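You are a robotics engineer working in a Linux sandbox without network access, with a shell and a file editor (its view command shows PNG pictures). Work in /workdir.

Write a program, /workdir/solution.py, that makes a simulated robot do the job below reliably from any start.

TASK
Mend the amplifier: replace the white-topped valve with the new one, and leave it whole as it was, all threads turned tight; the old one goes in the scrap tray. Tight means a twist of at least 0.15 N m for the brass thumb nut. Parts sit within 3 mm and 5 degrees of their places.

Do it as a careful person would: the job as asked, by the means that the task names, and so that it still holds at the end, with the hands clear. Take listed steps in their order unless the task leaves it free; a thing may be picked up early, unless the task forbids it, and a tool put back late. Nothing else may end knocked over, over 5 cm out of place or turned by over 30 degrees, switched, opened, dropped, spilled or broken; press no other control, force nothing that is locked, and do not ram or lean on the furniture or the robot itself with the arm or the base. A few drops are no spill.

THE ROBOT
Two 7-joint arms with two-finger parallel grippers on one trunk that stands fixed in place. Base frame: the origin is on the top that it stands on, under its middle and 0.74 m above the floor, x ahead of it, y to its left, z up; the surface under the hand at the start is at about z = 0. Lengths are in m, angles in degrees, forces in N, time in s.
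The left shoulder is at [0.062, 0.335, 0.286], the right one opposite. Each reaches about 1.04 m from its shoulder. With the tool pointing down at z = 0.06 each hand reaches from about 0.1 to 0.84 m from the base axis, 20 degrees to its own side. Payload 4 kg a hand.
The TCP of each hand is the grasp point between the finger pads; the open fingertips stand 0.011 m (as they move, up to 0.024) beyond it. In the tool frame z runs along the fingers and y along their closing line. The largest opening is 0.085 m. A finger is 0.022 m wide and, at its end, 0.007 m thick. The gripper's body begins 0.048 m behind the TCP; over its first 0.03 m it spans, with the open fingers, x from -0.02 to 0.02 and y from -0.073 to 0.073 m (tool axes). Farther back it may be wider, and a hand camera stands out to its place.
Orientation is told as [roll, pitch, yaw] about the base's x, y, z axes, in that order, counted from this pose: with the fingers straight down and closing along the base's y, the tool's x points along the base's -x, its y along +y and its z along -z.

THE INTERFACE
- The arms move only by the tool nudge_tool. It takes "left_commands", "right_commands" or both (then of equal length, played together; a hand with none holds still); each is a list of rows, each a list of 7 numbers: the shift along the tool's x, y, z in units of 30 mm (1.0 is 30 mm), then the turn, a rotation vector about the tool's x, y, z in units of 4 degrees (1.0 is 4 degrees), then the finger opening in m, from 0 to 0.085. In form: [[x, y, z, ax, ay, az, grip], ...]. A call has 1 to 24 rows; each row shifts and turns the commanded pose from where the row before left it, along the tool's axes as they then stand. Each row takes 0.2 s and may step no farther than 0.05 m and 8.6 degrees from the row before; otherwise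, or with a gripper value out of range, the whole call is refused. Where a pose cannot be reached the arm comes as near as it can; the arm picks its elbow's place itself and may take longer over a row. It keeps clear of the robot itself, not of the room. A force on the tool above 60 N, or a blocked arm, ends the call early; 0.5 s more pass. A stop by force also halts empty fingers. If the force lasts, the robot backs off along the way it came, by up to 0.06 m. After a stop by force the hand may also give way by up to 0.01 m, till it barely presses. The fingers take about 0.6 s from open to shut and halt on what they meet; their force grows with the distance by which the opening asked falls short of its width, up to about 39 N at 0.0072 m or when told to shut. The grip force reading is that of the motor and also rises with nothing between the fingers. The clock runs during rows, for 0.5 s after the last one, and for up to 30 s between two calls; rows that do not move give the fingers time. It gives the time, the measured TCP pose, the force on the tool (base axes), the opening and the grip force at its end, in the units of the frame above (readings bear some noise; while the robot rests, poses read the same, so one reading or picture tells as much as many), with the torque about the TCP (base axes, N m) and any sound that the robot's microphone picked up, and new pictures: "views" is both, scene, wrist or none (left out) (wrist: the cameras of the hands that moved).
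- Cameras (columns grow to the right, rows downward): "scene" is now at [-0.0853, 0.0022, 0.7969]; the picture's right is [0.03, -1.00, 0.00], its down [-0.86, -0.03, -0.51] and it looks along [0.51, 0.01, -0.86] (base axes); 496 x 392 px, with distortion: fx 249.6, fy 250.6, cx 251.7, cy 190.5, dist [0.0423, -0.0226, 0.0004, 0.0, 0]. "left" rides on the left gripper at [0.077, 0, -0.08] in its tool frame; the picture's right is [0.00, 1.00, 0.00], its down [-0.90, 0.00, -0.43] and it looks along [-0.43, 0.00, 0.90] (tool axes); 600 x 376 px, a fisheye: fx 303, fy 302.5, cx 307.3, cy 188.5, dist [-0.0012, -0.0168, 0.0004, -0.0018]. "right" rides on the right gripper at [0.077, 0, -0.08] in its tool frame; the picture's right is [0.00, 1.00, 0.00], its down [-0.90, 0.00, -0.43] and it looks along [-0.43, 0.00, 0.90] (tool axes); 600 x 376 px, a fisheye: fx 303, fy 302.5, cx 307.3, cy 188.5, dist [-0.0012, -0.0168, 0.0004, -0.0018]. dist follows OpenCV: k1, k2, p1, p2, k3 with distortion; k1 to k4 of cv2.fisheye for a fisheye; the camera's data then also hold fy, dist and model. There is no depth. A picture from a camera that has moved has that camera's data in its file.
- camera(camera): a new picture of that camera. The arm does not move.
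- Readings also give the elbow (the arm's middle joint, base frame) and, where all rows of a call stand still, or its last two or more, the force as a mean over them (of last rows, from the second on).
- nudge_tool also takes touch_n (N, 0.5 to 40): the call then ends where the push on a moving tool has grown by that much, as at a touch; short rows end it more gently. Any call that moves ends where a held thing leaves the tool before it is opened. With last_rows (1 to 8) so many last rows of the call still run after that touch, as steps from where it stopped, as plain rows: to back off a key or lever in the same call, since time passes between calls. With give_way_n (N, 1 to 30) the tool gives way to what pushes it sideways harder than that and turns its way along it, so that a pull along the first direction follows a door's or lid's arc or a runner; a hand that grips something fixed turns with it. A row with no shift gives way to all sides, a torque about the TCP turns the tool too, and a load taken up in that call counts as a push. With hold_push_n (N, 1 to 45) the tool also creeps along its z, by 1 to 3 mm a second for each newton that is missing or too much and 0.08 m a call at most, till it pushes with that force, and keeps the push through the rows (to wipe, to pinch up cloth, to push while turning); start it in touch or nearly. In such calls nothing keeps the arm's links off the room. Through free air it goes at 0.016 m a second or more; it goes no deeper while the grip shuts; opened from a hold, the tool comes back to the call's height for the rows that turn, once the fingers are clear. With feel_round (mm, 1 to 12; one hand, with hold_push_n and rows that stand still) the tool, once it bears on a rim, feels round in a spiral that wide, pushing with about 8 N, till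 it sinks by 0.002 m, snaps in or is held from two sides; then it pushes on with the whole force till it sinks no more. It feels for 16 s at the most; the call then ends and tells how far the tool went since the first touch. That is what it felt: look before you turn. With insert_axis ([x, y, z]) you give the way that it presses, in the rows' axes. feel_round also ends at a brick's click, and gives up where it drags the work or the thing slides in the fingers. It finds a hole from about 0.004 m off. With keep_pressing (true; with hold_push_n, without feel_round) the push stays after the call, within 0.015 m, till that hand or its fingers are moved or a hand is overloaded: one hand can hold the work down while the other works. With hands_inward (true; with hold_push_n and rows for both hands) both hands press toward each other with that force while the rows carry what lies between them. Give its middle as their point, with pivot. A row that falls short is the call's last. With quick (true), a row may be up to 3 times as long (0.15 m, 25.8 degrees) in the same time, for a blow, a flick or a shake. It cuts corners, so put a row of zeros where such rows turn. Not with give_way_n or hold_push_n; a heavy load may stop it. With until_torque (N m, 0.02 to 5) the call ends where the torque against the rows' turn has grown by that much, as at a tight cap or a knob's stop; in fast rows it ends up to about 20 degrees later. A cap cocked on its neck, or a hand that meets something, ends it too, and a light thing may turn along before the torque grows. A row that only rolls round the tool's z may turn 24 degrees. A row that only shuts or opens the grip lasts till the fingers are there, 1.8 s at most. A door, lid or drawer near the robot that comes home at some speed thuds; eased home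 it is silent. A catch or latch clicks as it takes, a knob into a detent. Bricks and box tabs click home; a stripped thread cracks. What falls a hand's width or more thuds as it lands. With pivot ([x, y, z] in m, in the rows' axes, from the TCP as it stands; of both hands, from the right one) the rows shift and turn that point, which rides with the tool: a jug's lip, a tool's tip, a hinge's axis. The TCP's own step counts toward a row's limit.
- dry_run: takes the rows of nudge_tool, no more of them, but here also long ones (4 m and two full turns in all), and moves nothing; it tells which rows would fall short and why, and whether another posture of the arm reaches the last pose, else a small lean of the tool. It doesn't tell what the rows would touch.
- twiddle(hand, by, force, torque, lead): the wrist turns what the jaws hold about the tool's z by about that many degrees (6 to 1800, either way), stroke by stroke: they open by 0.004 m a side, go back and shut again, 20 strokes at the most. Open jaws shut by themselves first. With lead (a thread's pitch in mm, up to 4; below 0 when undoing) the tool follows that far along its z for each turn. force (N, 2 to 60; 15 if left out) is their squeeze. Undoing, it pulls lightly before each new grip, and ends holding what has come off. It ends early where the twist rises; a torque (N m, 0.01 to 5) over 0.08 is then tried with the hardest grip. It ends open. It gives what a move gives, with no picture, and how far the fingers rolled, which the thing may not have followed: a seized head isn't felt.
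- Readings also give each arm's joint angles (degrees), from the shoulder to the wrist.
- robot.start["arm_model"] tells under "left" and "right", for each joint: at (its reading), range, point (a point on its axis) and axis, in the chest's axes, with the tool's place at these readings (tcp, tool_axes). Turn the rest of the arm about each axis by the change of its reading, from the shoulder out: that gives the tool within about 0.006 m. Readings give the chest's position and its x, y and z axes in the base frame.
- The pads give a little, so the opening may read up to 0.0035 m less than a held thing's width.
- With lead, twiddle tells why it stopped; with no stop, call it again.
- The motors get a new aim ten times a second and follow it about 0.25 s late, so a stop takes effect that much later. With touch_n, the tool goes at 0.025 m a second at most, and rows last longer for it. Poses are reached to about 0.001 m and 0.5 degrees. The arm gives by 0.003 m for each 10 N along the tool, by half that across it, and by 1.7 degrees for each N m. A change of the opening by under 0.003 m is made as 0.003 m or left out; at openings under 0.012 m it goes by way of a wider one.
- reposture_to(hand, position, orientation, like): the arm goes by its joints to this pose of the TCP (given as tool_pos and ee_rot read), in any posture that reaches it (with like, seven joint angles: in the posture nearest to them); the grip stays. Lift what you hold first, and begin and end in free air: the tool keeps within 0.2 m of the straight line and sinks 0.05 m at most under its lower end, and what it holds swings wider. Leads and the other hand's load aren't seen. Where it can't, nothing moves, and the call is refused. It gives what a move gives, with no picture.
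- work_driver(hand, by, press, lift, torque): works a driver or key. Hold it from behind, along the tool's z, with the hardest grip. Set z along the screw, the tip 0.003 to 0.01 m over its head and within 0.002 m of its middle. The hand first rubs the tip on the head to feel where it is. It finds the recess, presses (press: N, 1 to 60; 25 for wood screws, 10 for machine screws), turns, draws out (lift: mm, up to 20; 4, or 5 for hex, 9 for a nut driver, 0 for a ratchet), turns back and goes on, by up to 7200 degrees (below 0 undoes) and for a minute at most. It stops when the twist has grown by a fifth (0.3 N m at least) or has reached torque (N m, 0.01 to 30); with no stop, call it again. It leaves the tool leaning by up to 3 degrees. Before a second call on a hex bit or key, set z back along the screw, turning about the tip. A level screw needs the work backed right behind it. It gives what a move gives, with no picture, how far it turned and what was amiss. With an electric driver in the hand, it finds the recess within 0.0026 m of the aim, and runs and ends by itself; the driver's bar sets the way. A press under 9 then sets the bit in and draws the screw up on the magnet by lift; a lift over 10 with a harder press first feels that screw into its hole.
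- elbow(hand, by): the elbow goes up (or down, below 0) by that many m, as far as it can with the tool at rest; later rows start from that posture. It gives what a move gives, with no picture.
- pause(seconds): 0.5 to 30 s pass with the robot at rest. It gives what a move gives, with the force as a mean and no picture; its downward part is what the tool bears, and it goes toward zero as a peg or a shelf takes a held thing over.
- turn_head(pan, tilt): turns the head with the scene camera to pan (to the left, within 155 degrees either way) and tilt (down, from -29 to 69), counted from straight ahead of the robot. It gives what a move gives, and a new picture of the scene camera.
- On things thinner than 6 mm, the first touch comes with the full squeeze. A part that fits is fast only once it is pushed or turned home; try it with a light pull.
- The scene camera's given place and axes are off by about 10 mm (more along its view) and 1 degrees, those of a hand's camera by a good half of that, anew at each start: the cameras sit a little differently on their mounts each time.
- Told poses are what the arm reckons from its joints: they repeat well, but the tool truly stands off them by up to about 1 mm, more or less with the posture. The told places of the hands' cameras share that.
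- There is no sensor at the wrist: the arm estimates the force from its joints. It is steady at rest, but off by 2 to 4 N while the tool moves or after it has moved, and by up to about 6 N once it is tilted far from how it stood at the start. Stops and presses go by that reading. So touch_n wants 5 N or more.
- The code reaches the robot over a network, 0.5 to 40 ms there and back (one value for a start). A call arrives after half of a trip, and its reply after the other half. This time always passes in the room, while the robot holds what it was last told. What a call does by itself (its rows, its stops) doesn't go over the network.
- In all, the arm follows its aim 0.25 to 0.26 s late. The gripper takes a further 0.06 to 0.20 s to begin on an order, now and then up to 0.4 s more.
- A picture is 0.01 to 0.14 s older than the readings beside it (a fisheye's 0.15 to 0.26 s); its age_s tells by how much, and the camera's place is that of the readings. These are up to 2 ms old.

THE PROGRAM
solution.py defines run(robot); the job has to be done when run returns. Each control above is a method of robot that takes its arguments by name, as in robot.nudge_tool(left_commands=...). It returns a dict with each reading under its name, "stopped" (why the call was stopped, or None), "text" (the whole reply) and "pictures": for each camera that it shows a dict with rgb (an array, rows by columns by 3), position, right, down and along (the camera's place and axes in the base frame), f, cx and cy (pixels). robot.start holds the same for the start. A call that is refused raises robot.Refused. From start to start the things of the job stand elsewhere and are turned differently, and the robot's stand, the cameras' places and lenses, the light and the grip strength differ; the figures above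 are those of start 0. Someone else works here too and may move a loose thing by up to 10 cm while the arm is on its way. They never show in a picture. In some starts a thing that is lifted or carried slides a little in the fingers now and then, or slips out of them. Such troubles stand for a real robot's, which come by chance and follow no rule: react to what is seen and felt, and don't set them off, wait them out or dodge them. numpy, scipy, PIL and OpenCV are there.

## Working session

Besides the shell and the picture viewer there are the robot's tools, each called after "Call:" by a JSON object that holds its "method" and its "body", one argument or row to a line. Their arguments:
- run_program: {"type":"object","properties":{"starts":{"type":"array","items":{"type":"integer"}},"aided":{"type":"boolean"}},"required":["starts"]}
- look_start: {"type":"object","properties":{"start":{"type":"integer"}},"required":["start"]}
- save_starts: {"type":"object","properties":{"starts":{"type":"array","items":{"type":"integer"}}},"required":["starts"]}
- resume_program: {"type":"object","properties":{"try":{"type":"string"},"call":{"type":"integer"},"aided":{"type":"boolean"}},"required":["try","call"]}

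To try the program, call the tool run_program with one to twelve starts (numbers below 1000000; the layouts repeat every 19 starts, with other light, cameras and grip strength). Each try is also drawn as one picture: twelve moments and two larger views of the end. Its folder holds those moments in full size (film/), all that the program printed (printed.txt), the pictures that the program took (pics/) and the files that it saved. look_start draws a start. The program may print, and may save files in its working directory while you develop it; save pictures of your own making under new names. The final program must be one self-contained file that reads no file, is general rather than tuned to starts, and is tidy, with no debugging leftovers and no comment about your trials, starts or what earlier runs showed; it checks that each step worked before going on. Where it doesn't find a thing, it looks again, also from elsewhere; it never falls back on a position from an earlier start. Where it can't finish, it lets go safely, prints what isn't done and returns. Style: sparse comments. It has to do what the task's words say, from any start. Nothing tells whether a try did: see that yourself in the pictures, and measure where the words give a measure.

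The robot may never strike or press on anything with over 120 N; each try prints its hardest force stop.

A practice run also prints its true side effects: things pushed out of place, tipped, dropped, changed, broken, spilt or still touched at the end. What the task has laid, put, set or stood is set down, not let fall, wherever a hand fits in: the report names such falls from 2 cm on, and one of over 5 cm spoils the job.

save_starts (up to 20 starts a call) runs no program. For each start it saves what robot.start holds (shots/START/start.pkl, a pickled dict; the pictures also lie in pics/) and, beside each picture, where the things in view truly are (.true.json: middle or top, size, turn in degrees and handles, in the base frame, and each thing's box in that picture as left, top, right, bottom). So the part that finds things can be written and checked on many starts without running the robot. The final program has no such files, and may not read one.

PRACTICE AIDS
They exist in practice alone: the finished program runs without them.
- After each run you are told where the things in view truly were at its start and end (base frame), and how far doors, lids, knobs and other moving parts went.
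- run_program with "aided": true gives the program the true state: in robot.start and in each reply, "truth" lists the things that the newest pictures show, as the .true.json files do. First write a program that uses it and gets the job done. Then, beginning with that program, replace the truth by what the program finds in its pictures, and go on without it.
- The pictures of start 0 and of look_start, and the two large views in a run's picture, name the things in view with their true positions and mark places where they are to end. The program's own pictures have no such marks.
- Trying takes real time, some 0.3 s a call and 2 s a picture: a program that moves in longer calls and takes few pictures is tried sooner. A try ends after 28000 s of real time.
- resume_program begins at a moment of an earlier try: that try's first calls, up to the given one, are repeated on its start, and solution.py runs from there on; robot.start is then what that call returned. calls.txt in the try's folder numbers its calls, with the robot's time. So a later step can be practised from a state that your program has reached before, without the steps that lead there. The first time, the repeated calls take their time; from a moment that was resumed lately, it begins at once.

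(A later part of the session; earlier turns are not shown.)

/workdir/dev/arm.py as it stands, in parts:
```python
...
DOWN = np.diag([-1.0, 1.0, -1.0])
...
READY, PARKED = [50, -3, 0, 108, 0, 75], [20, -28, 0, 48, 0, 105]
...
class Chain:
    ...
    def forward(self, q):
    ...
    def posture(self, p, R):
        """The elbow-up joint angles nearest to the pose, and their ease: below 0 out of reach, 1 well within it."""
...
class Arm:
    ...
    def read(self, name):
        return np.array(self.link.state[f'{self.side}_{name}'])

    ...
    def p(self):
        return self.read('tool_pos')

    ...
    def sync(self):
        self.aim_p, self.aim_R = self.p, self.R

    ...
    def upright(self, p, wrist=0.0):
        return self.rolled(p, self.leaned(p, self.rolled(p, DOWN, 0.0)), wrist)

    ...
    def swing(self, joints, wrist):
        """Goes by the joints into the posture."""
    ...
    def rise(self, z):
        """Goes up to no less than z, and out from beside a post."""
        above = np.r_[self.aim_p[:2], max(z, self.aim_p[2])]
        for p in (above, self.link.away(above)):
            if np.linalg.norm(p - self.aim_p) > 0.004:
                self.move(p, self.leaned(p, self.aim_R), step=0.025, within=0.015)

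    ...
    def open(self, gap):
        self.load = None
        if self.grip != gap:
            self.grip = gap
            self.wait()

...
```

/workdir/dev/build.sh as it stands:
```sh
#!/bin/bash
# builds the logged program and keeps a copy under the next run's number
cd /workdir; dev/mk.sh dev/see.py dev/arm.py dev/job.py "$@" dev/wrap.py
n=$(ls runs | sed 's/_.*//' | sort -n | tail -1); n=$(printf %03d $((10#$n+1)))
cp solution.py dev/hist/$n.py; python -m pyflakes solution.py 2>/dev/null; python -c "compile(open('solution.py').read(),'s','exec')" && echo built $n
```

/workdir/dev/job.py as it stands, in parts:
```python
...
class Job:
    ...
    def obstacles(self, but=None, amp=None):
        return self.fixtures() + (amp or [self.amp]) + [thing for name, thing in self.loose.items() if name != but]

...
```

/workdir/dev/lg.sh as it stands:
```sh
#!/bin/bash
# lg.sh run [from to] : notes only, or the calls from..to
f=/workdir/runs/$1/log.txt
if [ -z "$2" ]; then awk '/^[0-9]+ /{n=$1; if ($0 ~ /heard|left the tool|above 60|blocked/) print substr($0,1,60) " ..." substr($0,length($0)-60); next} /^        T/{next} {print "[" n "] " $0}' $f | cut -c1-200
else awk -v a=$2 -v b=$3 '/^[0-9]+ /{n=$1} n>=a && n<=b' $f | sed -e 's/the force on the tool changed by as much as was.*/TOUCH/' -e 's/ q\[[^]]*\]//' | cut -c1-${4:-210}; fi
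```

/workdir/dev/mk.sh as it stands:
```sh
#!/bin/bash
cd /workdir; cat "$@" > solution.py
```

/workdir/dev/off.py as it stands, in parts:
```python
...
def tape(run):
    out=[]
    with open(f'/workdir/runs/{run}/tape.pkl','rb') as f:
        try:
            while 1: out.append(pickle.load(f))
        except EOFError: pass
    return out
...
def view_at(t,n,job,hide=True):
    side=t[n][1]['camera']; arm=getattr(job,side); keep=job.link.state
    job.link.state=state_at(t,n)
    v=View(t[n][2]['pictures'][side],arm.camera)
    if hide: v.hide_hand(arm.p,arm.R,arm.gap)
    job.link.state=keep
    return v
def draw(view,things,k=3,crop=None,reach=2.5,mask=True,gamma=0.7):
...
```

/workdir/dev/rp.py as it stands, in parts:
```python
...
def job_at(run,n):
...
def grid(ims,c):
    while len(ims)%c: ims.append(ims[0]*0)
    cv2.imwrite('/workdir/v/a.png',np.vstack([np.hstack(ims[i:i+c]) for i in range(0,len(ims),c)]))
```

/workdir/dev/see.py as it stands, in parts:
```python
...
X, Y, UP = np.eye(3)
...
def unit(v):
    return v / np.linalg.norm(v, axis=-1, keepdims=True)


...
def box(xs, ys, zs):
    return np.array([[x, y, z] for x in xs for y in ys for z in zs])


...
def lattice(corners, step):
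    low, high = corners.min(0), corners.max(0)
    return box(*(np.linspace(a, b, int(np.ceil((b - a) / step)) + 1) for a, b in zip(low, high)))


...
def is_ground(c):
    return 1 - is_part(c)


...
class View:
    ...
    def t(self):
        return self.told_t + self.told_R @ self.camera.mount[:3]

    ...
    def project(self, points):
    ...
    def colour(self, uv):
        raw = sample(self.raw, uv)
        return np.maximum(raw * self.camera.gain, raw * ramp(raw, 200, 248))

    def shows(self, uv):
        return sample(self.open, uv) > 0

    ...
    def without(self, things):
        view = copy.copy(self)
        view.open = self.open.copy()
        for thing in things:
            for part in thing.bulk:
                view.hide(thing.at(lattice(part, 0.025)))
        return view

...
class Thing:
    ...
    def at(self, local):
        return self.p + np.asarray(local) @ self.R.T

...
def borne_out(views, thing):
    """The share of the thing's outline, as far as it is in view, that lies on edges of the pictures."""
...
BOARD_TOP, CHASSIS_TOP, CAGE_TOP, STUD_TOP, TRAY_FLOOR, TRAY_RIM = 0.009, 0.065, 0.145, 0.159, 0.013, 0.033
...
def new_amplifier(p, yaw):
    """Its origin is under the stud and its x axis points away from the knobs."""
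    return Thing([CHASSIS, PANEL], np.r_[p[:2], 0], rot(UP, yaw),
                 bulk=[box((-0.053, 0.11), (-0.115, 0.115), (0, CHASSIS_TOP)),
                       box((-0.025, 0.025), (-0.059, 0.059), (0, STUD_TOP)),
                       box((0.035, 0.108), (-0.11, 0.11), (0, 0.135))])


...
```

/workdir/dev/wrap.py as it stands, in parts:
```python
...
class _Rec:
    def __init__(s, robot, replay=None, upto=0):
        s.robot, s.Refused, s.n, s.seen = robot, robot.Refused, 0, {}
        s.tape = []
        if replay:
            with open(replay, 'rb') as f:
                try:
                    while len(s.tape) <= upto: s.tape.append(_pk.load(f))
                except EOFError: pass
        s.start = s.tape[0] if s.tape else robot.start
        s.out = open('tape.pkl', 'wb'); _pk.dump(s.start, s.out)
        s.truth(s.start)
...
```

Call:
{"method": "run_program", "body": {
  "starts": [6,7,8,9,11,12],
  "aided": true
}}

```text
start 6: the program ran to its end; ended at 641 s after 356 calls; force stops 0; side effects: none; picture: runs/022_start6/film.png
truly, at the start (base frame, m): black valve cage middle [0.221, -0.01, 0.105], turned -90.0 degrees; valve middle [0.221, 0.024, 0.097], turned -90.0 degrees; valve middle [0.278, -0.212, 0.025], turned -137.0 degrees; brass thumb nut middle [0.221, -0.01, 0.152], turned -90.0 degrees; white-topped valve middle [0.221, -0.044, 0.097], turned -90.0 degrees; scrap tray top [0.185, 0.195, 0.013], turned -90.0 degrees; amplifier leaflet middle [0.501, -0.007, 0.133], turned -91.0 degrees; valve amplifier middle [0.249, -0.01, 0.084], turned -90.0 degrees; scrap tray middle [0.185, 0.195, 0.021], turned -90.0 degrees
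truly, at the end (base frame, m): black valve cage middle [0.327, 0.189, 0.049], turned -90.0 degrees; valve middle [0.221, 0.024, 0.097], turned -90.0 degrees; valve middle [0.221, -0.044, 0.097], turned -90.0 degrees; brass thumb nut middle [0.336, -0.242, 0.016], turned -103.0 degrees; white-topped valve middle [0.185, 0.197, 0.028], turned 16.0 degrees; scrap tray top [0.185, 0.195, 0.013], turned -90.0 degrees
refit_cage: the left hand shut to 0.0067 m instead of 0.05 m
refit_cage: the left hand shut to 0.0067 m instead of 0.05 m
refit_cage: reposture_to was refused: it found no way there; nothing moved
refit_cage: reposture_to was refused: it found no way there; nothing moved
Not done: refit cage, refit nut, finish

start 7: the program ran to its end; ended at 639 s after 352 calls; force stops 0; side effects: none; picture: runs/022_start7/film.png
truly, at the start (base frame, m): black valve cage middle [0.271, 0.04, 0.105], turned -90.0 degrees; valve middle [0.271, 0.074, 0.097], turned -90.0 degrees; valve middle [0.177, -0.204, 0.025], turned -57.0 degrees; brass thumb nut middle [0.271, 0.04, 0.152], turned -90.0 degrees; white-topped valve middle [0.271, 0.006, 0.097], turned -90.0 degrees; scrap tray top [0.235, 0.245, 0.013], turned -90.0 degrees; amplifier leaflet middle [0.563, 0.015, 0.133], turned -91.0 degrees; valve amplifier middle [0.299, 0.04, 0.084], turned -90.0 degrees; scrap tray middle [0.235, 0.245, 0.021], turned -90.0 degrees; blue parts board middle [0.295, 0.04, 0.013], turned -90.0 degrees
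truly, at the end (base frame, m): black valve cage middle [0.376, 0.239, 0.049], turned -90.0 degrees; valve middle [0.271, 0.074, 0.097], turned -90.0 degrees; valve middle [0.271, 0.006, 0.097], turned -83.0 degrees; brass thumb nut middle [0.345, -0.151, 0.016], turned -8.0 degrees; white-topped valve middle [0.234, 0.245, 0.028], turned 16.0 degrees; scrap tray top [0.235, 0.245, 0.013], turned -90.0 degrees
refit_cage: the left hand shut to 0.0067 m instead of 0.05 m
refit_cage: the left hand shut to 0.0067 m instead of 0.05 m
refit_cage: the left hand shut to 0.0067 m instead of 0.05 m
refit_cage: the left hand shut to 0.0067 m instead of 0.05 m
Not done: refit cage, refit nut, finish

start 8: the program ran to its end; ended at 639 s after 355 calls; force stops 0; side effects: none; picture: runs/022_start8/film.png
truly, at the start (base frame, m): black valve cage middle [0.271, 0.04, 0.105], turned -90.0 degrees; valve middle [0.271, 0.074, 0.097], turned -90.0 degrees; valve middle [0.155, -0.219, 0.021], turned 139.0 degrees; brass thumb nut middle [0.271, 0.04, 0.152], turned -90.0 degrees; white-topped valve middle [0.271, 0.006, 0.097], turned -90.0 degrees; scrap tray top [0.235, 0.245, 0.013], turned -90.0 degrees; valve amplifier middle [0.299, 0.04, 0.084], turned -90.0 degrees; amplifier leaflet middle [0.552, 0.061, 0.133], turned -92.0 degrees; blue parts board middle [0.295, 0.04, 0.013], turned -90.0 degrees; scrap tray middle [0.235, 0.245, 0.021], turned -90.0 degrees
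truly, at the end (base frame, m): black valve cage middle [0.378, 0.239, 0.049], turned -90.0 degrees; valve middle [0.271, 0.074, 0.097], turned -90.0 degrees; valve middle [0.271, 0.006, 0.097], turned -89.0 degrees; brass thumb nut middle [0.345, -0.15, 0.016], turned -7.0 degrees; white-topped valve middle [0.235, 0.242, 0.028], turned 17.0 degrees; scrap tray top [0.235, 0.245, 0.013], turned -90.0 degrees
refit_cage: the left hand shut to 0.0068 m instead of 0.05 m
refit_cage: the left hand shut to 0.0068 m instead of 0.05 m
refit_cage: the left hand shut to 0.0068 m instead of 0.05 m
refit_cage: the left hand shut to 0.0068 m instead of 0.05 m
Not done: refit cage, refit nut, finish

start 9: the program ran to its end; ended at 685 s after 384 calls; force stops 0; side effects: none; picture: runs/022_start9/film.png
truly, at the start (base frame, m): black valve cage middle [0.221, -0.01, 0.105], turned -90.0 degrees; valve middle [0.221, 0.024, 0.097], turned -90.0 degrees; valve middle [0.26, -0.344, 0.015], turned 156.0 degrees; brass thumb nut middle [0.221, -0.01, 0.152], turned -90.0 degrees; white-topped valve middle [0.221, -0.044, 0.097], turned -90.0 degrees; scrap tray top [0.185, 0.195, 0.013], turned -90.0 degrees; valve amplifier middle [0.249, -0.01, 0.084], turned -90.0 degrees; amplifier leaflet middle [0.509, -0.086, 0.133], turned -90.0 degrees; scrap tray middle [0.185, 0.195, 0.021], turned -90.0 degrees; blue parts board middle [0.245, -0.01, 0.013], turned -90.0 degrees
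truly, at the end (base frame, m): black valve cage middle [0.327, 0.191, 0.049], turned -90.0 degrees; valve middle [0.216, 0.028, 0.097], turned -92.0 degrees; valve middle [0.213, -0.04, 0.097], turned -90.0 degrees; brass thumb nut middle [0.297, -0.201, 0.016], turned -102.0 degrees; white-topped valve middle [0.183, 0.193, 0.028], turned 16.0 degrees; scrap tray top [0.185, 0.195, 0.013], turned -90.0 degrees
remove_cage: the cage slipped out of the left hand
refit_cage: the left hand shut to 0.0068 m instead of 0.05 m
refit_cage: reposture_to was refused: it found no way there; nothing moved
refit_cage: reposture_to was refused: it found no way there; nothing moved
refit_cage: reposture_to was refused: it found no way there; nothing moved
Not done: refit cage, refit nut, finish

start 11: the program ran to its end; ended at 661 s after 364 calls; force stops 0; side effects: none; picture: runs/022_start11/film.png
truly, at the start (base frame, m): black valve cage middle [0.271, -0.06, 0.105], turned -90.0 degrees; valve middle [0.271, -0.026, 0.097], turned -90.0 degrees; valve middle [0.276, -0.253, 0.025], turned 117.0 degrees; brass thumb nut middle [0.271, -0.06, 0.152], turned -90.0 degrees; white-topped valve middle [0.271, -0.094, 0.097], turned -90.0 degrees; scrap tray top [0.235, 0.145, 0.013], turned -90.0 degrees; valve amplifier middle [0.299, -0.06, 0.084], turned -90.0 degrees; amplifier leaflet middle [0.555, -0.045, 0.133], turned -87.0 degrees; blue parts board middle [0.295, -0.06, 0.013], turned -90.0 degrees
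truly, at the end (base frame, m): black valve cage middle [0.377, 0.139, 0.049], turned -90.0 degrees; valve middle [0.271, -0.026, 0.097], turned -90.0 degrees; valve middle [0.271, -0.094, 0.097], turned -79.0 degrees; brass thumb nut middle [0.361, -0.234, 0.016], turned -91.0 degrees; white-topped valve middle [0.233, 0.145, 0.028], turned 4.0 degrees; scrap tray top [0.235, 0.145, 0.013], turned -90.0 degrees
fit_new_valve: the new valve is not where it was
refit_cage: the left hand shut to 0.0067 m instead of 0.05 m
refit_cage: the left hand shut to 0.0067 m instead of 0.05 m
refit_cage: the left hand shut to 0.0067 m instead of 0.05 m
refit_cage: the left hand shut to 0.0067 m instead of 0.05 m
Not done: refit cage, refit nut, finish

start 12: the program ran to its end; ended at 634 s after 353 calls; force stops 0; side effects: none; picture: runs/022_start12/film.png
truly, at the start (base frame, m): black valve cage middle [0.221, -0.01, 0.105], turned -90.0 degrees; valve middle [0.221, 0.024, 0.097], turned -90.0 degrees; valve middle [0.232, -0.226, 0.025], turned -133.0 degrees; brass thumb nut middle [0.221, -0.01, 0.152], turned -90.0 degrees; white-topped valve middle [0.221, -0.044, 0.097], turned -90.0 degrees; scrap tray top [0.185, 0.195, 0.013], turned -90.0 degrees; amplifier leaflet middle [0.507, 0.023, 0.133], turned -90.0 degrees; valve amplifier middle [0.249, -0.01, 0.084], turned -90.0 degrees; blue parts board middle [0.245, -0.01, 0.013], turned -90.0 degrees; scrap tray middle [0.185, 0.195, 0.021], turned -90.0 degrees
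truly, at the end (base frame, m): black valve cage middle [0.329, 0.189, 0.049], turned -90.0 degrees; valve middle [0.221, 0.023, 0.097], turned -90.0 degrees; valve middle [0.221, -0.045, 0.097], turned -82.0 degrees; brass thumb nut middle [0.32, -0.187, 0.016], turned -100.0 degrees; white-topped valve middle [0.185, 0.194, 0.028], turned 16.0 degrees; scrap tray top [0.185, 0.195, 0.013], turned -90.0 degrees
refit_cage: the left hand shut to 0.0069 m instead of 0.05 m
refit_cage: the left hand shut to 0.0069 m instead of 0.05 m
refit_cage: the left hand shut to 0.0069 m instead of 0.05 m
refit_cage: the left hand shut to 0.0069 m instead of 0.05 m
Not done: refit cage, refit nut, finish
```

```bash
cd /workdir && dev/lg.sh 022_start6; dev/lg.sh 022_start9 | sed -n 8,60p
```

```text
[25] calibrate [549, 356, 1, 136] [ 0.221  -0.0091  0.    ] 0.08122753596951039 [ 0.2208 -0.0095  0.145 ] [0.0014 0.004  0.0016 0.0033 0.0039 0.0105]
[49] calibrate [576, 411, 6, 165] [ 0.2214 -0.0105  0.    ] 0.07715046807422998 [ 0.2211 -0.0104  0.145 ] [ 0.0056 -0.0035 -0.0051 -0.0076 -0.0019  0.0059]
[49] best [0.1854 0.196  0.0165 0.8222] [0.76 0.76 0.75 0.73 0.5  0.5 ]
[49] valve spots [0.08, 0.11]
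[49] best None []
[49] valve spots [0.93, 0.06]
[49] best [   0.2807   -0.2133    0.0247 -135.3348] [0.4]
[49] top level new valve 32.02741050720215
[58] best [ 0.2498 -0.0104  0.0325  0.0726] [0.35 0.35 0.35 0.34 0.34 0.34]
[58] amp [ 0.2213 -0.0104  0.    ] 0.07243908954013643 [0.39 0.31]
[58] nut [ 0.2212 -0.0104  0.145 ] 40 0.9102564102564102
[126] best [ 0.25   -0.0104  0.0325  0.1031] [0.35 0.35 0.35 0.35 0.35 0.35]
[126] amp [ 0.2215 -0.0105  0.    ] 0.1033577234550261 [0.31 0.39]
[126] cage [ 0.2213 -0.0104  0.0672] -0.0789884615663579 129 0.43728813559322033
[147] best [ 0.2499 -0.0104  0.0325  0.089 ] [0.37 0.37 0.37 0.37 0.37 0.37]
[147] amp [ 0.2214 -0.0105  0.    ] 0.08918947191158097 [0.29 0.46]
[147] domes 39.5027592976888 161.3794403076172 [-0.    -0.034 -0.   ]
[147] red behind 0.0
154 309.8 take_old_valve.take_valve.back_off.move L7  [221.6 ...0] F[-0.4,-1.8,-1.0] g28.8 q[71,25,6,108,-3,47,27] heard: pop
[171] ridge (np.float32(76.81546), np.float64(1.4297136824975976))
[171] held [-0.0002  0.0002  0.0633] [-0.0014 -0.0036 -1.    ] 90.01179825861597 1.4297136824975976 [254, 56] [0.3299 0.0073 0.2695]
[186] best [0.184  0.1959 0.0165 0.2473] [0.82 0.82 0.81 0.81 0.81 0.58 0.57 0.57 0.48]
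[186] found tray [0.184  0.1959 0.0165] 0.24730559257365628 0.0 [0.1854 0.196  0.0165 0.8222]
[186] lying place 1 [0.184  0.1944 0.029 ]
[193] close tray [ 0.0009 -0.0023  0.    ] -0.6019043518767971 0.046511627906976744 0.5
[197] dark in tray 1.0
[204] valve spots [0.85, 0.88]
[204] best [   0.2817   -0.2153    0.0247 -138.9151] [0.5]
[204] top level new valve 48.16610590616862
[204] found new valve [ 0.2817 -0.2153  0.0247] -138.9151181343085 -138.9151181343085 [   0.2807   -0.2133    0.0247 -135.3348]
[204] grasp 0.024 -1 148 -3.7
[213] valve spots [0.96]
[213] best [   0.2817   -0.2179    0.0247 -138.5374] [0.5]
[213] top level new valve 65.18302154541016
[213] valve [ 0.2817 -0.2179  0.0247] -138.5373574882099
[213] grasp 0.024 -1 91 -3.7
[242] ridge (np.float32(144.48874), np.float64(248.27777492819757))
[242] held [-0.0003  0.001   0.066 ] [ 0.0058 -0.0186 -0.9998] 75.17329580340353 248.27777492819757 [344, 71] [ 0.3299 -0.0066  0.2669]
[242] off -83.0976644841512
[266] ridge (np.float32(123.75599), np.float64(71.91462388636782))
[266] held [ 0.0003 -0.0003  0.0666] [-0.0037  0.0041 -1.    ] -18.317411978749643 71.91462388636782 [347, 100] [ 0.3299 -0.007   0.266 ]
[266] off -0.2328529328673028
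[275] best [ 0.2493 -0.009   0.0325 -0.0157] [0.41 0.4  0.4  0.4  0.4  0.4 ]
[275] amp [ 0.2208 -0.009   0.    ] -0.016464592327031177 [0.57 0.27]
285 526.3 fit_new_valve.insert.wait R10 {'hold_push_n': 25}  ...4] F[0.5,-8.9,24.8] g28.8 q[60,19,-1,123,1,38,27] heard: snap
[298] best [ 0.2496 -0.0104  0.0325  0.0802] [0.39 0.39 0.39 0.39 0.39 0.39]
[298] amp [ 0.2211 -0.0104  0.    ] 0.0804347474581171 [0.49 0.3 ]
[298] cage [ 0.2208 -0.0048  0.0803] 0.04302134500851496 61 0.22525597269624573
[305] TROUBLE the left hand shut to 0.0067 m instead of 0.05 m
[315] best [ 0.2499 -0.0105  0.0325  0.1097] [0.4 0.4 0.4 0.4 0.4 0.4]
[315] amp [ 0.2214 -0.0105  0.    ] 0.11620289905055815 [0.3  0.51]
[315] cage [ 0.2212 -0.005   0.08  ] 0.081499705968941 62 0.23448275862068965
[320] TROUBLE the left hand shut to 0.0067 m instead of 0.05 m
[330] best [ 0.2498 -0.0103  0.0325  0.0799] [0.4 0.4 0.4 0.4 0.4 0.4]
[330] amp [ 0.2213 -0.0104  0.    ] 0.07977606520450478 [0.31 0.51]
[330] cage [ 0.2211 -0.0037  0.0802] -0.01324812427826946 58 0.2326388888888889
[336] best None []
[342] best [0.3345 0.195  0.049  0.0235] [0.38 0.37 0.3  0.18 0.1  0.06]
[346] TROUBLE reposture_to was refused: it found no way there; nothing moved
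[352] TROUBLE reposture_to was refused: it found no way there; nothing moved
[356] cpu 19.249448339
[58] best [ 0.2498 -0.0092  0.0325  0.1206] [0.34 0.34 0.34 0.34 0.34 0.34]
[58] amp [ 0.2213 -0.0093  0.    ] 0.12169876637765444 [0.37 0.3 ]
[58] nut [ 0.2214 -0.0097  0.145 ] 36 0.717948717948718
[127] best [ 0.2501 -0.0093  0.0325  0.1546] [0.36 0.35 0.35 0.35 0.35 0.35]
[127] amp [ 0.2216 -0.0094  0.    ] 0.14901523109310844 [0.31 0.39]
[127] cage [ 0.2216 -0.0094  0.0668] -0.0044801487230121334 89 0.3137931034482759
133 267.0 remove_cage.take_cage.back_off.move L5  [221.2,-10 ...ing left the tool; the commanded pose is now the measured one
[133] TROUBLE the cage slipped out of the left hand
134 268.2 recover L4  [221.3,-10.6,218.4] [-0.1,0.2,90.1] F[ ...ing left the tool; the commanded pose is now the measured one
[145] best [ 0.2436 -0.0063  0.0325 -2.3316] [0.34 0.34 0.34 0.34 0.34 0.34]
[145] amp [ 0.2151 -0.0052  0.    ] -2.3316486838887953 [0.29 0.39]
[145] cage [ 0.2143 -0.0051  0.0665] -2.5933183257652885 98 0.3310810810810811
[167] best [ 0.2434 -0.0064  0.0325 -2.389 ] [0.38 0.38 0.38 0.37 0.37 0.37]
[167] amp [ 0.215  -0.0052  0.    ] -2.38991726175958 [0.31 0.44]
[167] domes 37.97842152913412 156.44699096679688 [-0.    -0.034 -0.   ]
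[167] red behind 0.0
173 336.5 take_old_valve.take_valve.back_off.move L7  [214.1 ...7] F[-0.6,-0.7,-2.1] g28.8 q[74,24,9,110,-5,46,30] heard: pop
[190] ridge (np.float32(74.550224), np.float64(349.19638415182845))
[190] held [0.0007 0.     0.0665] [-0.0038  0.0024 -1.    ] 90.09011626982537 349.19638415182845 [353, 86] [0.3303 0.0061 0.2671]
[204] best [ 0.1841  0.1942  0.0165 -0.1021] [0.72 0.71 0.71 0.71 0.71 0.69 0.58 0.58 0.58]
[204] found tray [0.1841 0.1942 0.0165] -0.1021128902728584 0.0 [0.1848 0.1969 0.0165 0.309 ]
[204] lying place 1 [0.1841 0.1927 0.029 ]
[211] close tray [ 0.0018 -0.0022  0.    ] 0.524602927487839 0.06976744186046512 0.6097560975609756
[215] dark in tray 1.0
[222] valve spots [0.17, 0.38]
[222] best None []
[228] valve spots [0.1, 0.05]
[228] best None []
[236] valve spots [0.13, 0.09]
[236] best None []
[242] valve spots [0.92, 0.91]
[242] best [ 0.2582 -0.3463  0.0157 76.3871] [0.59]
[242] top level new valve 39.19916534423828
[248] valve spots [0.91, 0.75]
[248] best [ 0.2584 -0.3454  0.0157 75.9176] [0.63]
[248] top level new valve 58.84912554423014
[248] found new valve [ 0.2584 -0.3454  0.0157] 75.91759125105999 75.91759125105999 None
[248] grasp 0.024 -1 82 -3.42
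[257] valve spots [0.88]
[257] best [ 0.2592 -0.3433  0.0157 76.3038] [0.53]
[257] top level new valve 46.97663243611654
[257] valve [ 0.2592 -0.3433  0.0157] 76.3038431634791
[257] grasp 0.024 -1 50 -3.461599460320441
[287] ridge (np.float32(136.54141), np.float64(243.57229601215198))
[287] held [-0.0009  0.0003  0.0651] [ 0.0168 -0.0062 -0.9998] 74.72628134650618 243.57229601215198 [250, 55] [ 0.3294 -0.0058  0.2667]
[287] off -78.84112807847576
[312] ridge (np.float32(106.79422), np.float64(75.31868552976978))
[312] held [0.0014 0.001  0.0672] [-0.0116 -0.0195 -0.9997] -20.6032074639481 75.31868552976978 [336, 82] [ 0.3286 -0.0064  0.2646]
[312] off -5.913720754995325
[321] best [ 0.2432 -0.0081  0.0325 -2.5288] [0.46 0.46 0.46 0.46 0.46 0.46]
[321] amp [ 0.2147 -0.0069  0.    ] -2.5336089296637327 [0.55 0.37]
329 597.9 fit_new_valve.insert.wait R10 {'hold_push_n': 25}  ... F[-5.3,-2.5,26.2] g28.4 q[52,20,-11,122,4,39,15] heard: snap
[341] best [ 0.2435 -0.0065  0.0325 -2.3879] [0.4  0.4  0.4  0.4  0.39 0.39]
```

```bash
cd /workdir && dev/lg.sh 022_start6 330 356 250; grep -n "^34[3-6] " runs/022_start6/log.txt | cut -c1-260;  cat > /tmp/a.py <<'E'
exec(open('/workdir/dev/rp.py').read())
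run='022_start6'; t=tape(run); ns=[n for n in range(1,len(t)) if t[n][0]=='camera' and n>330]; print(ns)
j=job_at(run,ns[0]-1); ims=[]
for n in ns[:4]:
    v=view_at(t,n,j).without(j.obstacles('cage')); ims.append(draw(v,[j.loose['cage']],1))
    print(borne_out([v],j.loose['cage']))
grid(ims,2)
E
python /tmp/a.py
```

```text
330  sight_amplifier.look_round.look.picture L 
best [ 0.2498 -0.0103  0.0325  0.0799] [0.4 0.4 0.4 0.4 0.4 0.4]
amp [ 0.2213 -0.0104  0.    ] 0.07977606520450478 [0.31 0.51]
cage [ 0.2211 -0.0037  0.0802] -0.01324812427826946 58 0.2326388888888889
331 600.6 search.look_round.cross.travel L6  [185.0,-210.1,210.4] [-0.3,-0.1,-167.2] F[1.8,-1.6,-1.2] g44.9 
332 601.6 search.look_round.look.picture R {'seconds': 0.5} [213.5,-273.2,775.3] [33.4,46.4,-117.6] F[3.1,-4.3,-2.2] g43.9 
333  search.look_round.look.picture L 
334 607.0 search.look_round.cross.travel L24  [185.3,-210.1,210.7] [-0.1,0.2,12.5] F[-0.9,-1.2,-0.8] g44.9 
335 608.1 search.look_round.look.picture R {'seconds': 0.5} [213.6,-273.2,775.3] [33.4,46.4,-117.6] F[3.0,-4.4,-2.4] g43.9 
336  search.look_round.look.picture L 
best None []
337 611.7 search.look_round.cross.travel L10  [217.1,152.7,209.3] [0.1,0.0,40.3] F[-0.8,-2.3,-2.9] g44.9 
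338 612.7 search.look_round.look.picture R {'seconds': 0.5} [213.5,-273.2,775.3] [33.4,46.4,-117.6] F[3.0,-4.1,-2.1] g43.9 
339  search.look_round.look.picture L 
340 618.1 search.look_round.cross.travel L24  [217.1,152.8,209.7] [0.0,-0.2,-139.7] F[-0.4,0.8,-1.7] g44.9 
341 619.2 search.look_round.look.picture R {'seconds': 0.5} [213.5,-273.2,775.3] [33.4,46.4,-117.6] F[2.8,-4.1,-2.2] g43.9 
342  search.look_round.look.picture L 
best [0.3345 0.195  0.049  0.0235] [0.38 0.37 0.3  0.18 0.1  0.06]
343 622.4 search.look_round.cross.travel L5  [149.9,-14.8,210.3] [0.2,-0.1,-165.9] F[-0.2,-1.8,-1.9] g44.9 
344 623.4 search.look_round.look.picture R {'seconds': 0.5} [213.6,-273.1,775.3] [33.4,46.4,-117.6] F[2.8,-4.3,-2.2] g43.9 
345  search.look_round.look.picture L 
346 625.1 look_round.cross.rise.move L2  [149.4,-14.7,249.6] [0.1,0.0,-165.9] F[-0.3,1.1,-0.1] g44.9 
TROUBLE reposture_to was refused: it found no way there; nothing moved
348 626.5 recover L4  [149.1,-14.0,300.0] [0.2,0.0,-165.9] F[0.1,-3.6,-2.8] g44.9 
349 628.4 sight_amplifier.look_round.cross.travel L3  [220.1,-11.1,210.9] [0.2,-0.2,-155.5] F[-0.6,-1.5,-2.6] g44.9 
350 629.4 sight_amplifier.look_round.look.picture R {'seconds': 0.5} [213.5,-273.2,775.3] [33.4,46.4,-117.6] F[2.7,-4.3,-2.0] g43.9 
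351  sight_amplifier.look_round.look.picture L 
352 630.4 look_round.cross.rise.move L2  [221.1,-10.9,250.7] [0.1,-0.1,-155.4] F[0.2,-0.9,-1.4] g44.9 
TROUBLE reposture_to was refused: it found no way there; nothing moved
354 632.0 let_go.recover L4  [220.5,-10.7,300.6] [-0.1,-0.1,-155.4] F[0.1,-1.5,-1.2] g44.9 
355 637.6 let_go.park.swing L {'like': '[50,-3,0,108,0,75,-46]'} [239.7,113.0,315.2] [-0.1,-0.2,175.5] F[1.5,-2.3,-0.2] g44.9 
356 641.0 let_go.park.swing L {'like': '[20,-28,0,48,0,105,-45]'} [212.0,272.8,774.9] [45.4,35.3,-139.7] F[-1.0,-1.6,-0.9] g44.9 
cpu 19.249448339
489:343 622.4 search.look_round.cross.travel L5  [149.9,-14.8,210.3] [0.2,-0.1,-165.9] F[-0.2,-1.8,-1.9] g44.9 q[-51,-44,-86,110,-45,79,-36] 
490:344 623.4 search.look_round.look.picture R {'seconds': 0.5} [213.6,-273.1,775.3] [33.4,46.4,-117.6] F[2.8,-4.3,-2.2] g43.9 q[21,-28,-0,48,1,105,27] 
491:345  search.look_round.look.picture L 
492:346 625.1 look_round.cross.rise.move L2  [149.4,-14.7,249.6] [0.1,0.0,-165.9] F[-0.3,1.1,-0.1] g44.9 q[-50,-42,-82,105,-41,84,-39] 
[333, 336, 339, 342, 345, 350]Traceback (most recent call last):
  File "/tmp/a.py", line 5, in <module>
    v=view_at(t,n,j).without(j.obstacles('cage')); ims.append(draw(v,[j.loose['cage']],1))
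                                                                      ~~~~~~~^^^^^^^^
KeyError: 'cage'
```

View /workdir/v/a.png

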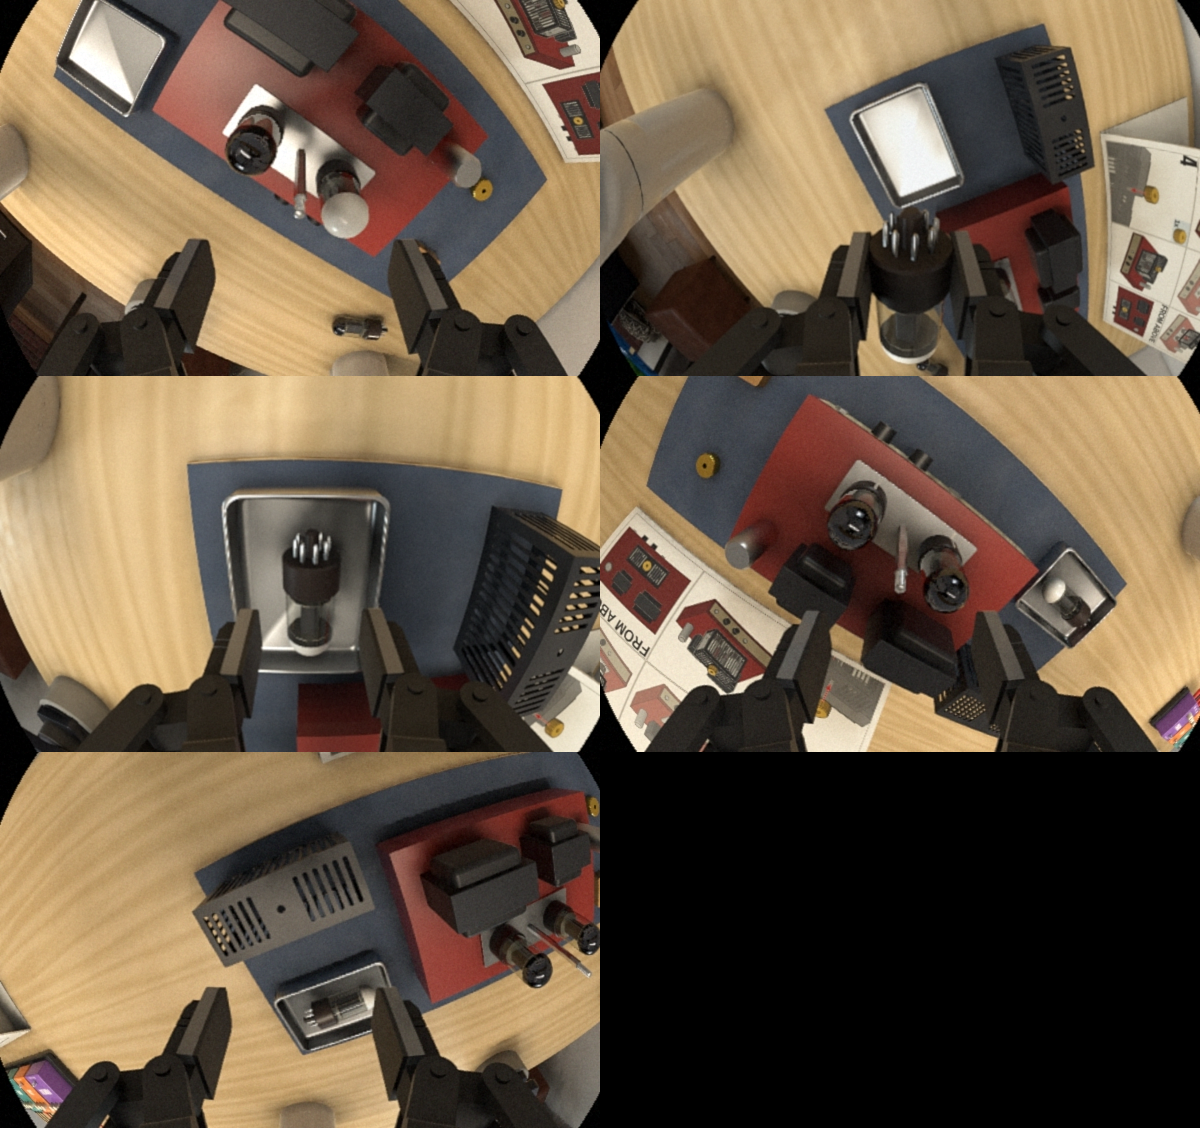

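```bash
cd /workdir && cat > /tmp/a.py <<'E'
exec(open('/workdir/dev/rp.py').read())
t=tape('022_start6'); print(t[0]['arm_model']['left']['range'])
for run in ['022_start6','022_start7','022_start9','022_start11']:
    t=tape(run); j=job_at(run,60)
    for side in ('left','right'):
        ch=getattr(j,side).chain; out=[]
        for n in range(1,len(t)):
            r=t[n][2]
            if side+'_commands' not in t[n][1]: continue
            q=np.array(r[side+'_joint angles']); p=np.array(r[side+'_tool_pos']); R=Rot.from_euler('xyz',r[side+'_ee_rot'],degrees=True).as_matrix()@DOWN
            qi=ch.posture(p,R)[0]; e=ch.forward(qi)[2][3]; d=np.linalg.norm(ch.forward(q)[2][3]-e)
            if d>0.09 or abs(q[2])>45: out.append(f'{n}:d{d*100:.0f} q{q[0]:.0f},{q[1]:.0f},{q[2]:.0f}')
        print(run,side,len(out),out[::max(1,len(out)//14)])
E
python /tmp/a.py; grep "^3[34][0-9] " runs/022_start6/log.txt | grep travel | sed 's/F\[.*q\[/q[/' | cut -c1-160
```

```text
[[-175.0, 175.0], [-126.0, 126.0], [-175.0, 175.0], [2.0, 145.0], [-175.0, 175.0], [-117.0, 117.0], [-175.0, 175.0]]
022_start6 left 21 ['208:d29 q18,-28,1', '221:d11 q-22,32,-36', '228:d11 q-22,32,-36', '244:d10 q-29,30,-34', '245:d11 q-21,33,-35', '246:d11 q-21,33,-35', '252:d11 q-21,33,-35', '253:d9 q-31,29,-34', '296:d9 q29,22,-48', '299:d9 q29,22,-48', '310:d9 q29,22,-47', '325:d9 q29,22,-47', '334:d14 q52,47,-52', '337:d2 q-24,-2,-68', '340:d29 q-61,-38,-67', '343:d28 q-51,-44,-86', '346:d27 q-50,-42,-82', '347:d26 q-48,-38,-79', '348:d26 q-65,-42,-91', '351:d25 q-63,-40,-88', '352:d24 q-62,-37,-85']
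022_start6 right 2 ['158:d29 q18,-28,1', '222:d29 q19,-28,0']
022_start7 left 11 ['1:d22 q104,-30,54', '205:d29 q18,-28,0', '208:d11 q59,32,-42', '209:d11 q64,40,-35', '212:d11 q65,43,-32', '213:d11 q66,43,-33', '214:d11 q66,43,-32', '215:d10 q67,47,-28', '216:d10 q67,47,-28', '217:d11 q66,43,-32', '218:d10 q59,30,-43']
022_start7 right 3 ['8:d15 q21,34,-61', '156:d29 q18,-28,1', '221:d29 q19,-28,1']
022_start9 left 14 ['252:d29 q18,-28,1', '339:d9 q29,22,-48', '342:d9 q29,22,-48', '351:d9 q28,21,-48', '360:d14 q52,47,-53', '363:d3 q-28,-2,-71', '366:d32 q-63,-42,-65', '369:d28 q-51,-44,-85', '372:d28 q-50,-42,-82', '373:d27 q-48,-39,-78', '374:d26 q-64,-42,-91', '377:d25 q-62,-40,-87', '378:d24 q-61,-37,-84', '379:d23 q-61,-34,-82']
022_start9 right 5 ['177:d29 q18,-28,1', '226:d20 q45,52,-69', '229:d22 q17,36,-87', '232:d22 q14,34,-91', '266:d29 q23,-28,-1']
022_start11 left 17 ['90:d9 q38,31,-36', '91:d9 q37,31,-36', '92:d9 q38,31,-36', '95:d9 q37,31,-36', '96:d9 q37,31,-36', '99:d9 q37,31,-37', '100:d9 q37,31,-37', '103:d9 q37,31,-37', '104:d9 q37,31,-36', '105:d9 q37,31,-36', '106:d9 q37,31,-36', '208:d29 q18,-28,1', '305:d12 q29,32,-50', '308:d12 q29,32,-50', '317:d13 q29,32,-51', '332:d12 q30,32,-50', '347:d12 q30,32,-50']
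022_start11 right 5 ['2:d7 q82,-12,47', '20:d4 q94,-6,54', '23:d9 q91,26,45', '159:d29 q20,-28,-0', '234:d29 q19,-28,1']
331 600.6 search.look_round.cross.travel L6  [185.0,-210.1,210.4] [-0.3,-0.1,-167.2] q[71,38,-10,70,7,72,-94] 
334 607.0 search.look_round.cross.travel L24  [185.3,-210.1,210.7] [-0.1,0.2,12.5] q[52,47,-52,70,36,79,66] 
337 611.7 search.look_round.cross.travel L10  [217.1,152.7,209.3] [0.1,0.0,40.3] q[-24,-2,-68,127,-2,54,96] 
340 618.1 search.look_round.cross.travel L24  [217.1,152.8,209.7] [0.0,-0.2,-139.7] q[-61,-38,-67,127,-37,74,-30] 
343 622.4 search.look_round.cross.travel L5  [149.9,-14.8,210.3] [0.2,-0.1,-165.9] q[-51,-44,-86,110,-45,79,-36] 
349 628.4 sight_amplifier.look_round.cross.travel L3  [220.1,-11.1,210.9] [0.2,-0.2,-155.5] q[-65,-42,-91,106,-44,78,-40] 
```

```bash
cd /workdir && cat > /tmp/b.py <<'E'
exec(open('/workdir/dev/rp.py').read())
import re
for run in ['022_start6','022_start7','022_start8','022_start9','022_start11','022_start12']:
    t=tape(run); j=job_at(run,60); L=open(f'/workdir/runs/{run}/log.txt').read().split('\n'); cams=[]; out=[]
    for l in L:
        m=re.match(r'(\d+)  .*picture',l)
        if m: cams.append(int(m[1]))
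        if l.startswith('amp ['): p=np.array([float(x) for x in re.findall(r'-?[\d.]+',l)[:4]])
        if l.startswith('cage ['):
            amp=new_amplifier(p,p[3]); vs=[view_at(t,n,j) for n in cams[-2:]]
            P=amp.at(lattice(box((-0.022,0.022),(-0.056,0.056),(CAGE_TOP,)),0.003))
            r=[np.mean(is_ground(v.colour(v.project(P)))[v.shows(v.project(P))]) for v in vs]
            out.append(f'{cams[-1]}:{r[0]:.2f},{r[1]:.2f}')
    print(run,out)
E
python /tmp/b.py
```

```text
022_start6 ['126:0.09,0.11', '298:0.60,0.63', '315:0.63,0.69', '330:0.63,0.68']
022_start7 ['123:0.07,0.10', '295:0.63,0.62', '311:0.59,0.62', '326:0.60,0.64', '341:0.59,0.64']
022_start8 ['123:0.07,0.08', '298:0.64,0.61', '313:0.60,0.63', '329:0.60,0.63', '344:0.61,0.63']
022_start9 ['127:0.08,0.09', '145:0.09,0.08', '341:0.60,0.62', '356:0.61,0.59']
022_start11 ['127:0.07,0.09', '307:0.64,0.63', '322:0.62,0.60', '337:0.63,0.66', '352:0.63,0.60']
022_start12 ['126:0.06,0.10', '295:0.64,0.61', '310:0.60,0.57', '326:0.60,0.65', '341:0.59,0.68']
```

```bash
cd /workdir && cat > dev/e14.py <<'E'

def experiment(robot):
    job = Job(robot); arm = job.left
    print(arm.q, arm.p)
    r = robot.elbow(hand='left', by=0.3); job.link.state.update(r); arm.sync()
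    print(arm.q, arm.p, r['stopped'], r['clock'], r['text'][-200:])
    p = arm.p + 0.04 * UP
    g = arm.chain.posture(p, arm.upright(p, 90))[0]
    arm.rise(p[2])
    try: arm.swing(g[:6], g[6])
    except Trouble as t: print(t)
    print(arm.q, arm.p)
E
sed -i "s/^        s.start = s.tape\[0\] if s.tape else robot.start/        s.start = s.tape[0] if s.tape else robot.start/" dev/wrap.py; grep -n "arm_model" dev/e1[0-3].py | head; dev/build.sh dev/e14.py
```

```text
dev/e11.py:5:    for a in (b.L, b.Rt): a.chain = Chain(st['arm_model'][a.side], np.array(st['chest position']), st['chest axes'])
built 023
```

Call:
{"method": "resume_program", "body": {
  "try": "runs/022_start6",
  "call": 343,
  "aided": true
}}

```text
start 6: the program ran to its end; ended at 627 s after 3 calls; force stops 0; side effects: none; picture: runs/023_start6/film.png
truly, at the start (base frame, m): black valve cage middle [0.221, -0.01, 0.105], turned -90.0 degrees; valve middle [0.221, 0.024, 0.097], turned -90.0 degrees; valve middle [0.278, -0.212, 0.025], turned -137.0 degrees; brass thumb nut middle [0.221, -0.01, 0.152], turned -90.0 degrees; white-topped valve middle [0.221, -0.044, 0.097], turned -90.0 degrees; scrap tray top [0.185, 0.195, 0.013], turned -90.0 degrees; amplifier leaflet middle [0.501, -0.007, 0.133], turned -91.0 degrees; valve amplifier middle [0.249, -0.01, 0.084], turned -90.0 degrees; scrap tray middle [0.185, 0.195, 0.021], turned -90.0 degrees
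truly, at the end (base frame, m): black valve cage middle [0.327, 0.189, 0.049], turned -90.0 degrees; valve middle [0.221, 0.024, 0.097], turned -90.0 degrees; valve middle [0.221, -0.044, 0.097], turned -90.0 degrees; brass thumb nut middle [0.336, -0.242, 0.016], turned -103.0 degrees; white-topped valve middle [0.185, 0.197, 0.028], turned 16.0 degrees; scrap tray top [0.185, 0.195, 0.013], turned -90.0 degrees; valve amplifier middle [0.249, -0.01, 0.084], turned -90.0 degrees; blue parts board middle [0.245, -0.01, 0.013], turned -90.0 degrees; scrap tray middle [0.185, 0.195, 0.021], turned -90.0 degrees; amplifier leaflet middle [0.501, -0.007, 0.133], turned -91.0 degrees
[-51.4 -43.9 -85.7 109.5 -45.   78.9 -35.9] [ 0.1497 -0.0147  0.2104]
[ -82.1  -15.2 -147.1  110.3  -10.    57.3  -74.6] [ 0.1498 -0.0139  0.2105] None 625.2 8, -0.2, 47.7, 0.9, 105.2, 27.2]
right_elbow: [-0.1209, -0.405, 0.6581]
chest position: [-0.0, 0.0, 0.2857]
chest axes: [[1.0, 0.0, 0.0], [0.0, 1.0, 0.0], [0.0, 0.0, 1.0]]
head pan, tilt: [15.8, 66.0]
reposture_to was refused: it found no way there; nothing moved
[ -79.5  -12.4 -145.1  105.6   -8.1   64.3  -76.7] [ 0.1488 -0.0144  0.2496]
```

```bash
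cd /workdir && cat > /tmp/a.py <<'E'
exec(open('/workdir/dev/rp.py').read())
j=job_at('022_start6',60); a=j.left; ch=a.chain
def sim(q0,q1):
    P=np.array([ch.forward(q)[0] for q in np.linspace(q0,q1,21)]); d=unit(P[-1]-P[0]+1e-6); s=np.clip((P-P[0])@d,0,np.linalg.norm(P[-1]-P[0]))
    print('dev %.3f sink %.3f'%(np.linalg.norm(P-P[0]-s[:,None]*d,axis=1).max(), min(P[0,2],P[-1,2])-P[:,2].min()), 'mid',P[10], 'goal',np.round(q1))
for q0 in ([-50,-42,-82,105,-41,84,-39],[-62,-37,-85,102,-40,84,-40],[52,47,-52,70,36,79,66],[-24,-2,-68,127,-2,54,96],[-61,-38,-67,127,-37,74,-30],[17,36,-87,100,30,60,0]):
    q0=np.array(q0,float); p,R=ch.forward(q0)[:2]; print(q0,p)
    sim(q0,ch.posture(p,a.upright(p,90))[0]); sim(q0,ch.posture(p,R)[0]); sim(q0,np.r_[READY,q0[6]])
E
python /tmp/a.py; grep -h "swing" runs/022_start{9,11}/log.txt | cut -c1-130 | grep -v "50,-3,0,108\|20,-28,0"
```

```text
[-50. -42. -82. 105. -41.  84. -39.] [ 0.1531 -0.0107  0.2483]
dev 0.131 sink 0.000 mid [0.136  0.0248 0.372 ] goal [ 75.  11.   0. 106.  -0.  63.  90.]
dev 0.131 sink 0.000 mid [0.1357 0.0256 0.3724] goal [ 76.  11.   0. 106.   1.  64. -91.]
dev 0.095 sink 0.000 mid [0.1628 0.0714 0.374 ] goal [ 50.  -3.   0. 108.   0.  75. -39.]
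[-62. -37. -85. 102. -40.  84. -40.] [ 0.2184 -0.0018  0.2689]
dev 0.125 sink 0.000 mid [0.1952 0.033  0.3861] goal [ 65.  11.   0. 101.  -0.  68.  90.]
dev 0.123 sink 0.000 mid [0.1967 0.0303 0.3849] goal [ 63.  10.   0. 103.  -3.  65. -85.]
dev 0.085 sink 0.000 mid [0.1932 0.076  0.376 ] goal [ 50.  -3.   0. 108.   0.  75. -40.]
[ 52.  47. -52.  70.  36.  79.  66.] [ 0.1897 -0.2079  0.2108]
dev 0.024 sink 0.020 mid [ 0.1796 -0.1984  0.1909] goal [77. 38.  0. 70.  0. 72. 90.]
dev 0.024 sink 0.020 mid [ 0.1795 -0.1984  0.1909] goal [77. 38.  0. 70.  0. 72. 90.]
dev 0.035 sink 0.000 mid [ 0.2502 -0.0426  0.2719] goal [ 50.  -3.   0. 108.   0.  75.  66.]
[-24.  -2. -68. 127.  -2.  54.  96.] [0.2192 0.1555 0.2105]
dev 0.001 sink 0.000 mid [0.2188 0.1545 0.2117] goal [ 49.  -2.   0. 128.  -0.  54.  90.]
dev 0.001 sink 0.000 mid [0.2187 0.1544 0.2118] goal [ 49.  -2.   0. 128.   0.  54.  90.]
dev 0.004 sink 0.000 mid [0.2335 0.133  0.2613] goal [ 50.  -3.   0. 108.   0.  75.  96.]
[-61. -38. -67. 127. -37.  74. -30.] [0.2189 0.1514 0.2119]
dev 0.057 sink 0.000 mid [0.2013 0.1615 0.2645] goal [ 49.  -2.   0. 128.  -0.  54.  90.]
dev 0.056 sink 0.000 mid [0.2022 0.161  0.2642] goal [ 48.  -2.   0. 128.  -1.  54. -89.]
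dev 0.046 sink 0.000 mid [0.2008 0.1423 0.3171] goal [ 50.  -3.   0. 108.   0.  75. -30.]
[ 17.  36. -87. 100.  30.  60.   0.] [ 0.115  -0.1082  0.2911]
dev 0.058 sink 0.057 mid [ 0.1157 -0.0995  0.2343] goal [83. 20.  0. 85.  0. 75. 90.]
dev 0.068 sink 0.061 mid [ 0.0971 -0.084   0.2305] goal [ 71.  11.   0. 101. -21.  57.  47.]
dev 0.064 sink 0.050 mid [0.2065 0.0087 0.247 ] goal [ 50.  -3.   0. 108.   0.  75.   0.]
233 437.2 search.look_round.cross.swing R {'like': '[75,7,0,110,0,63,-90]'} [145.6,-8.1,250.3] [0.1,0.1,164.8] F[-1.4,0.7,1.2] g40
```

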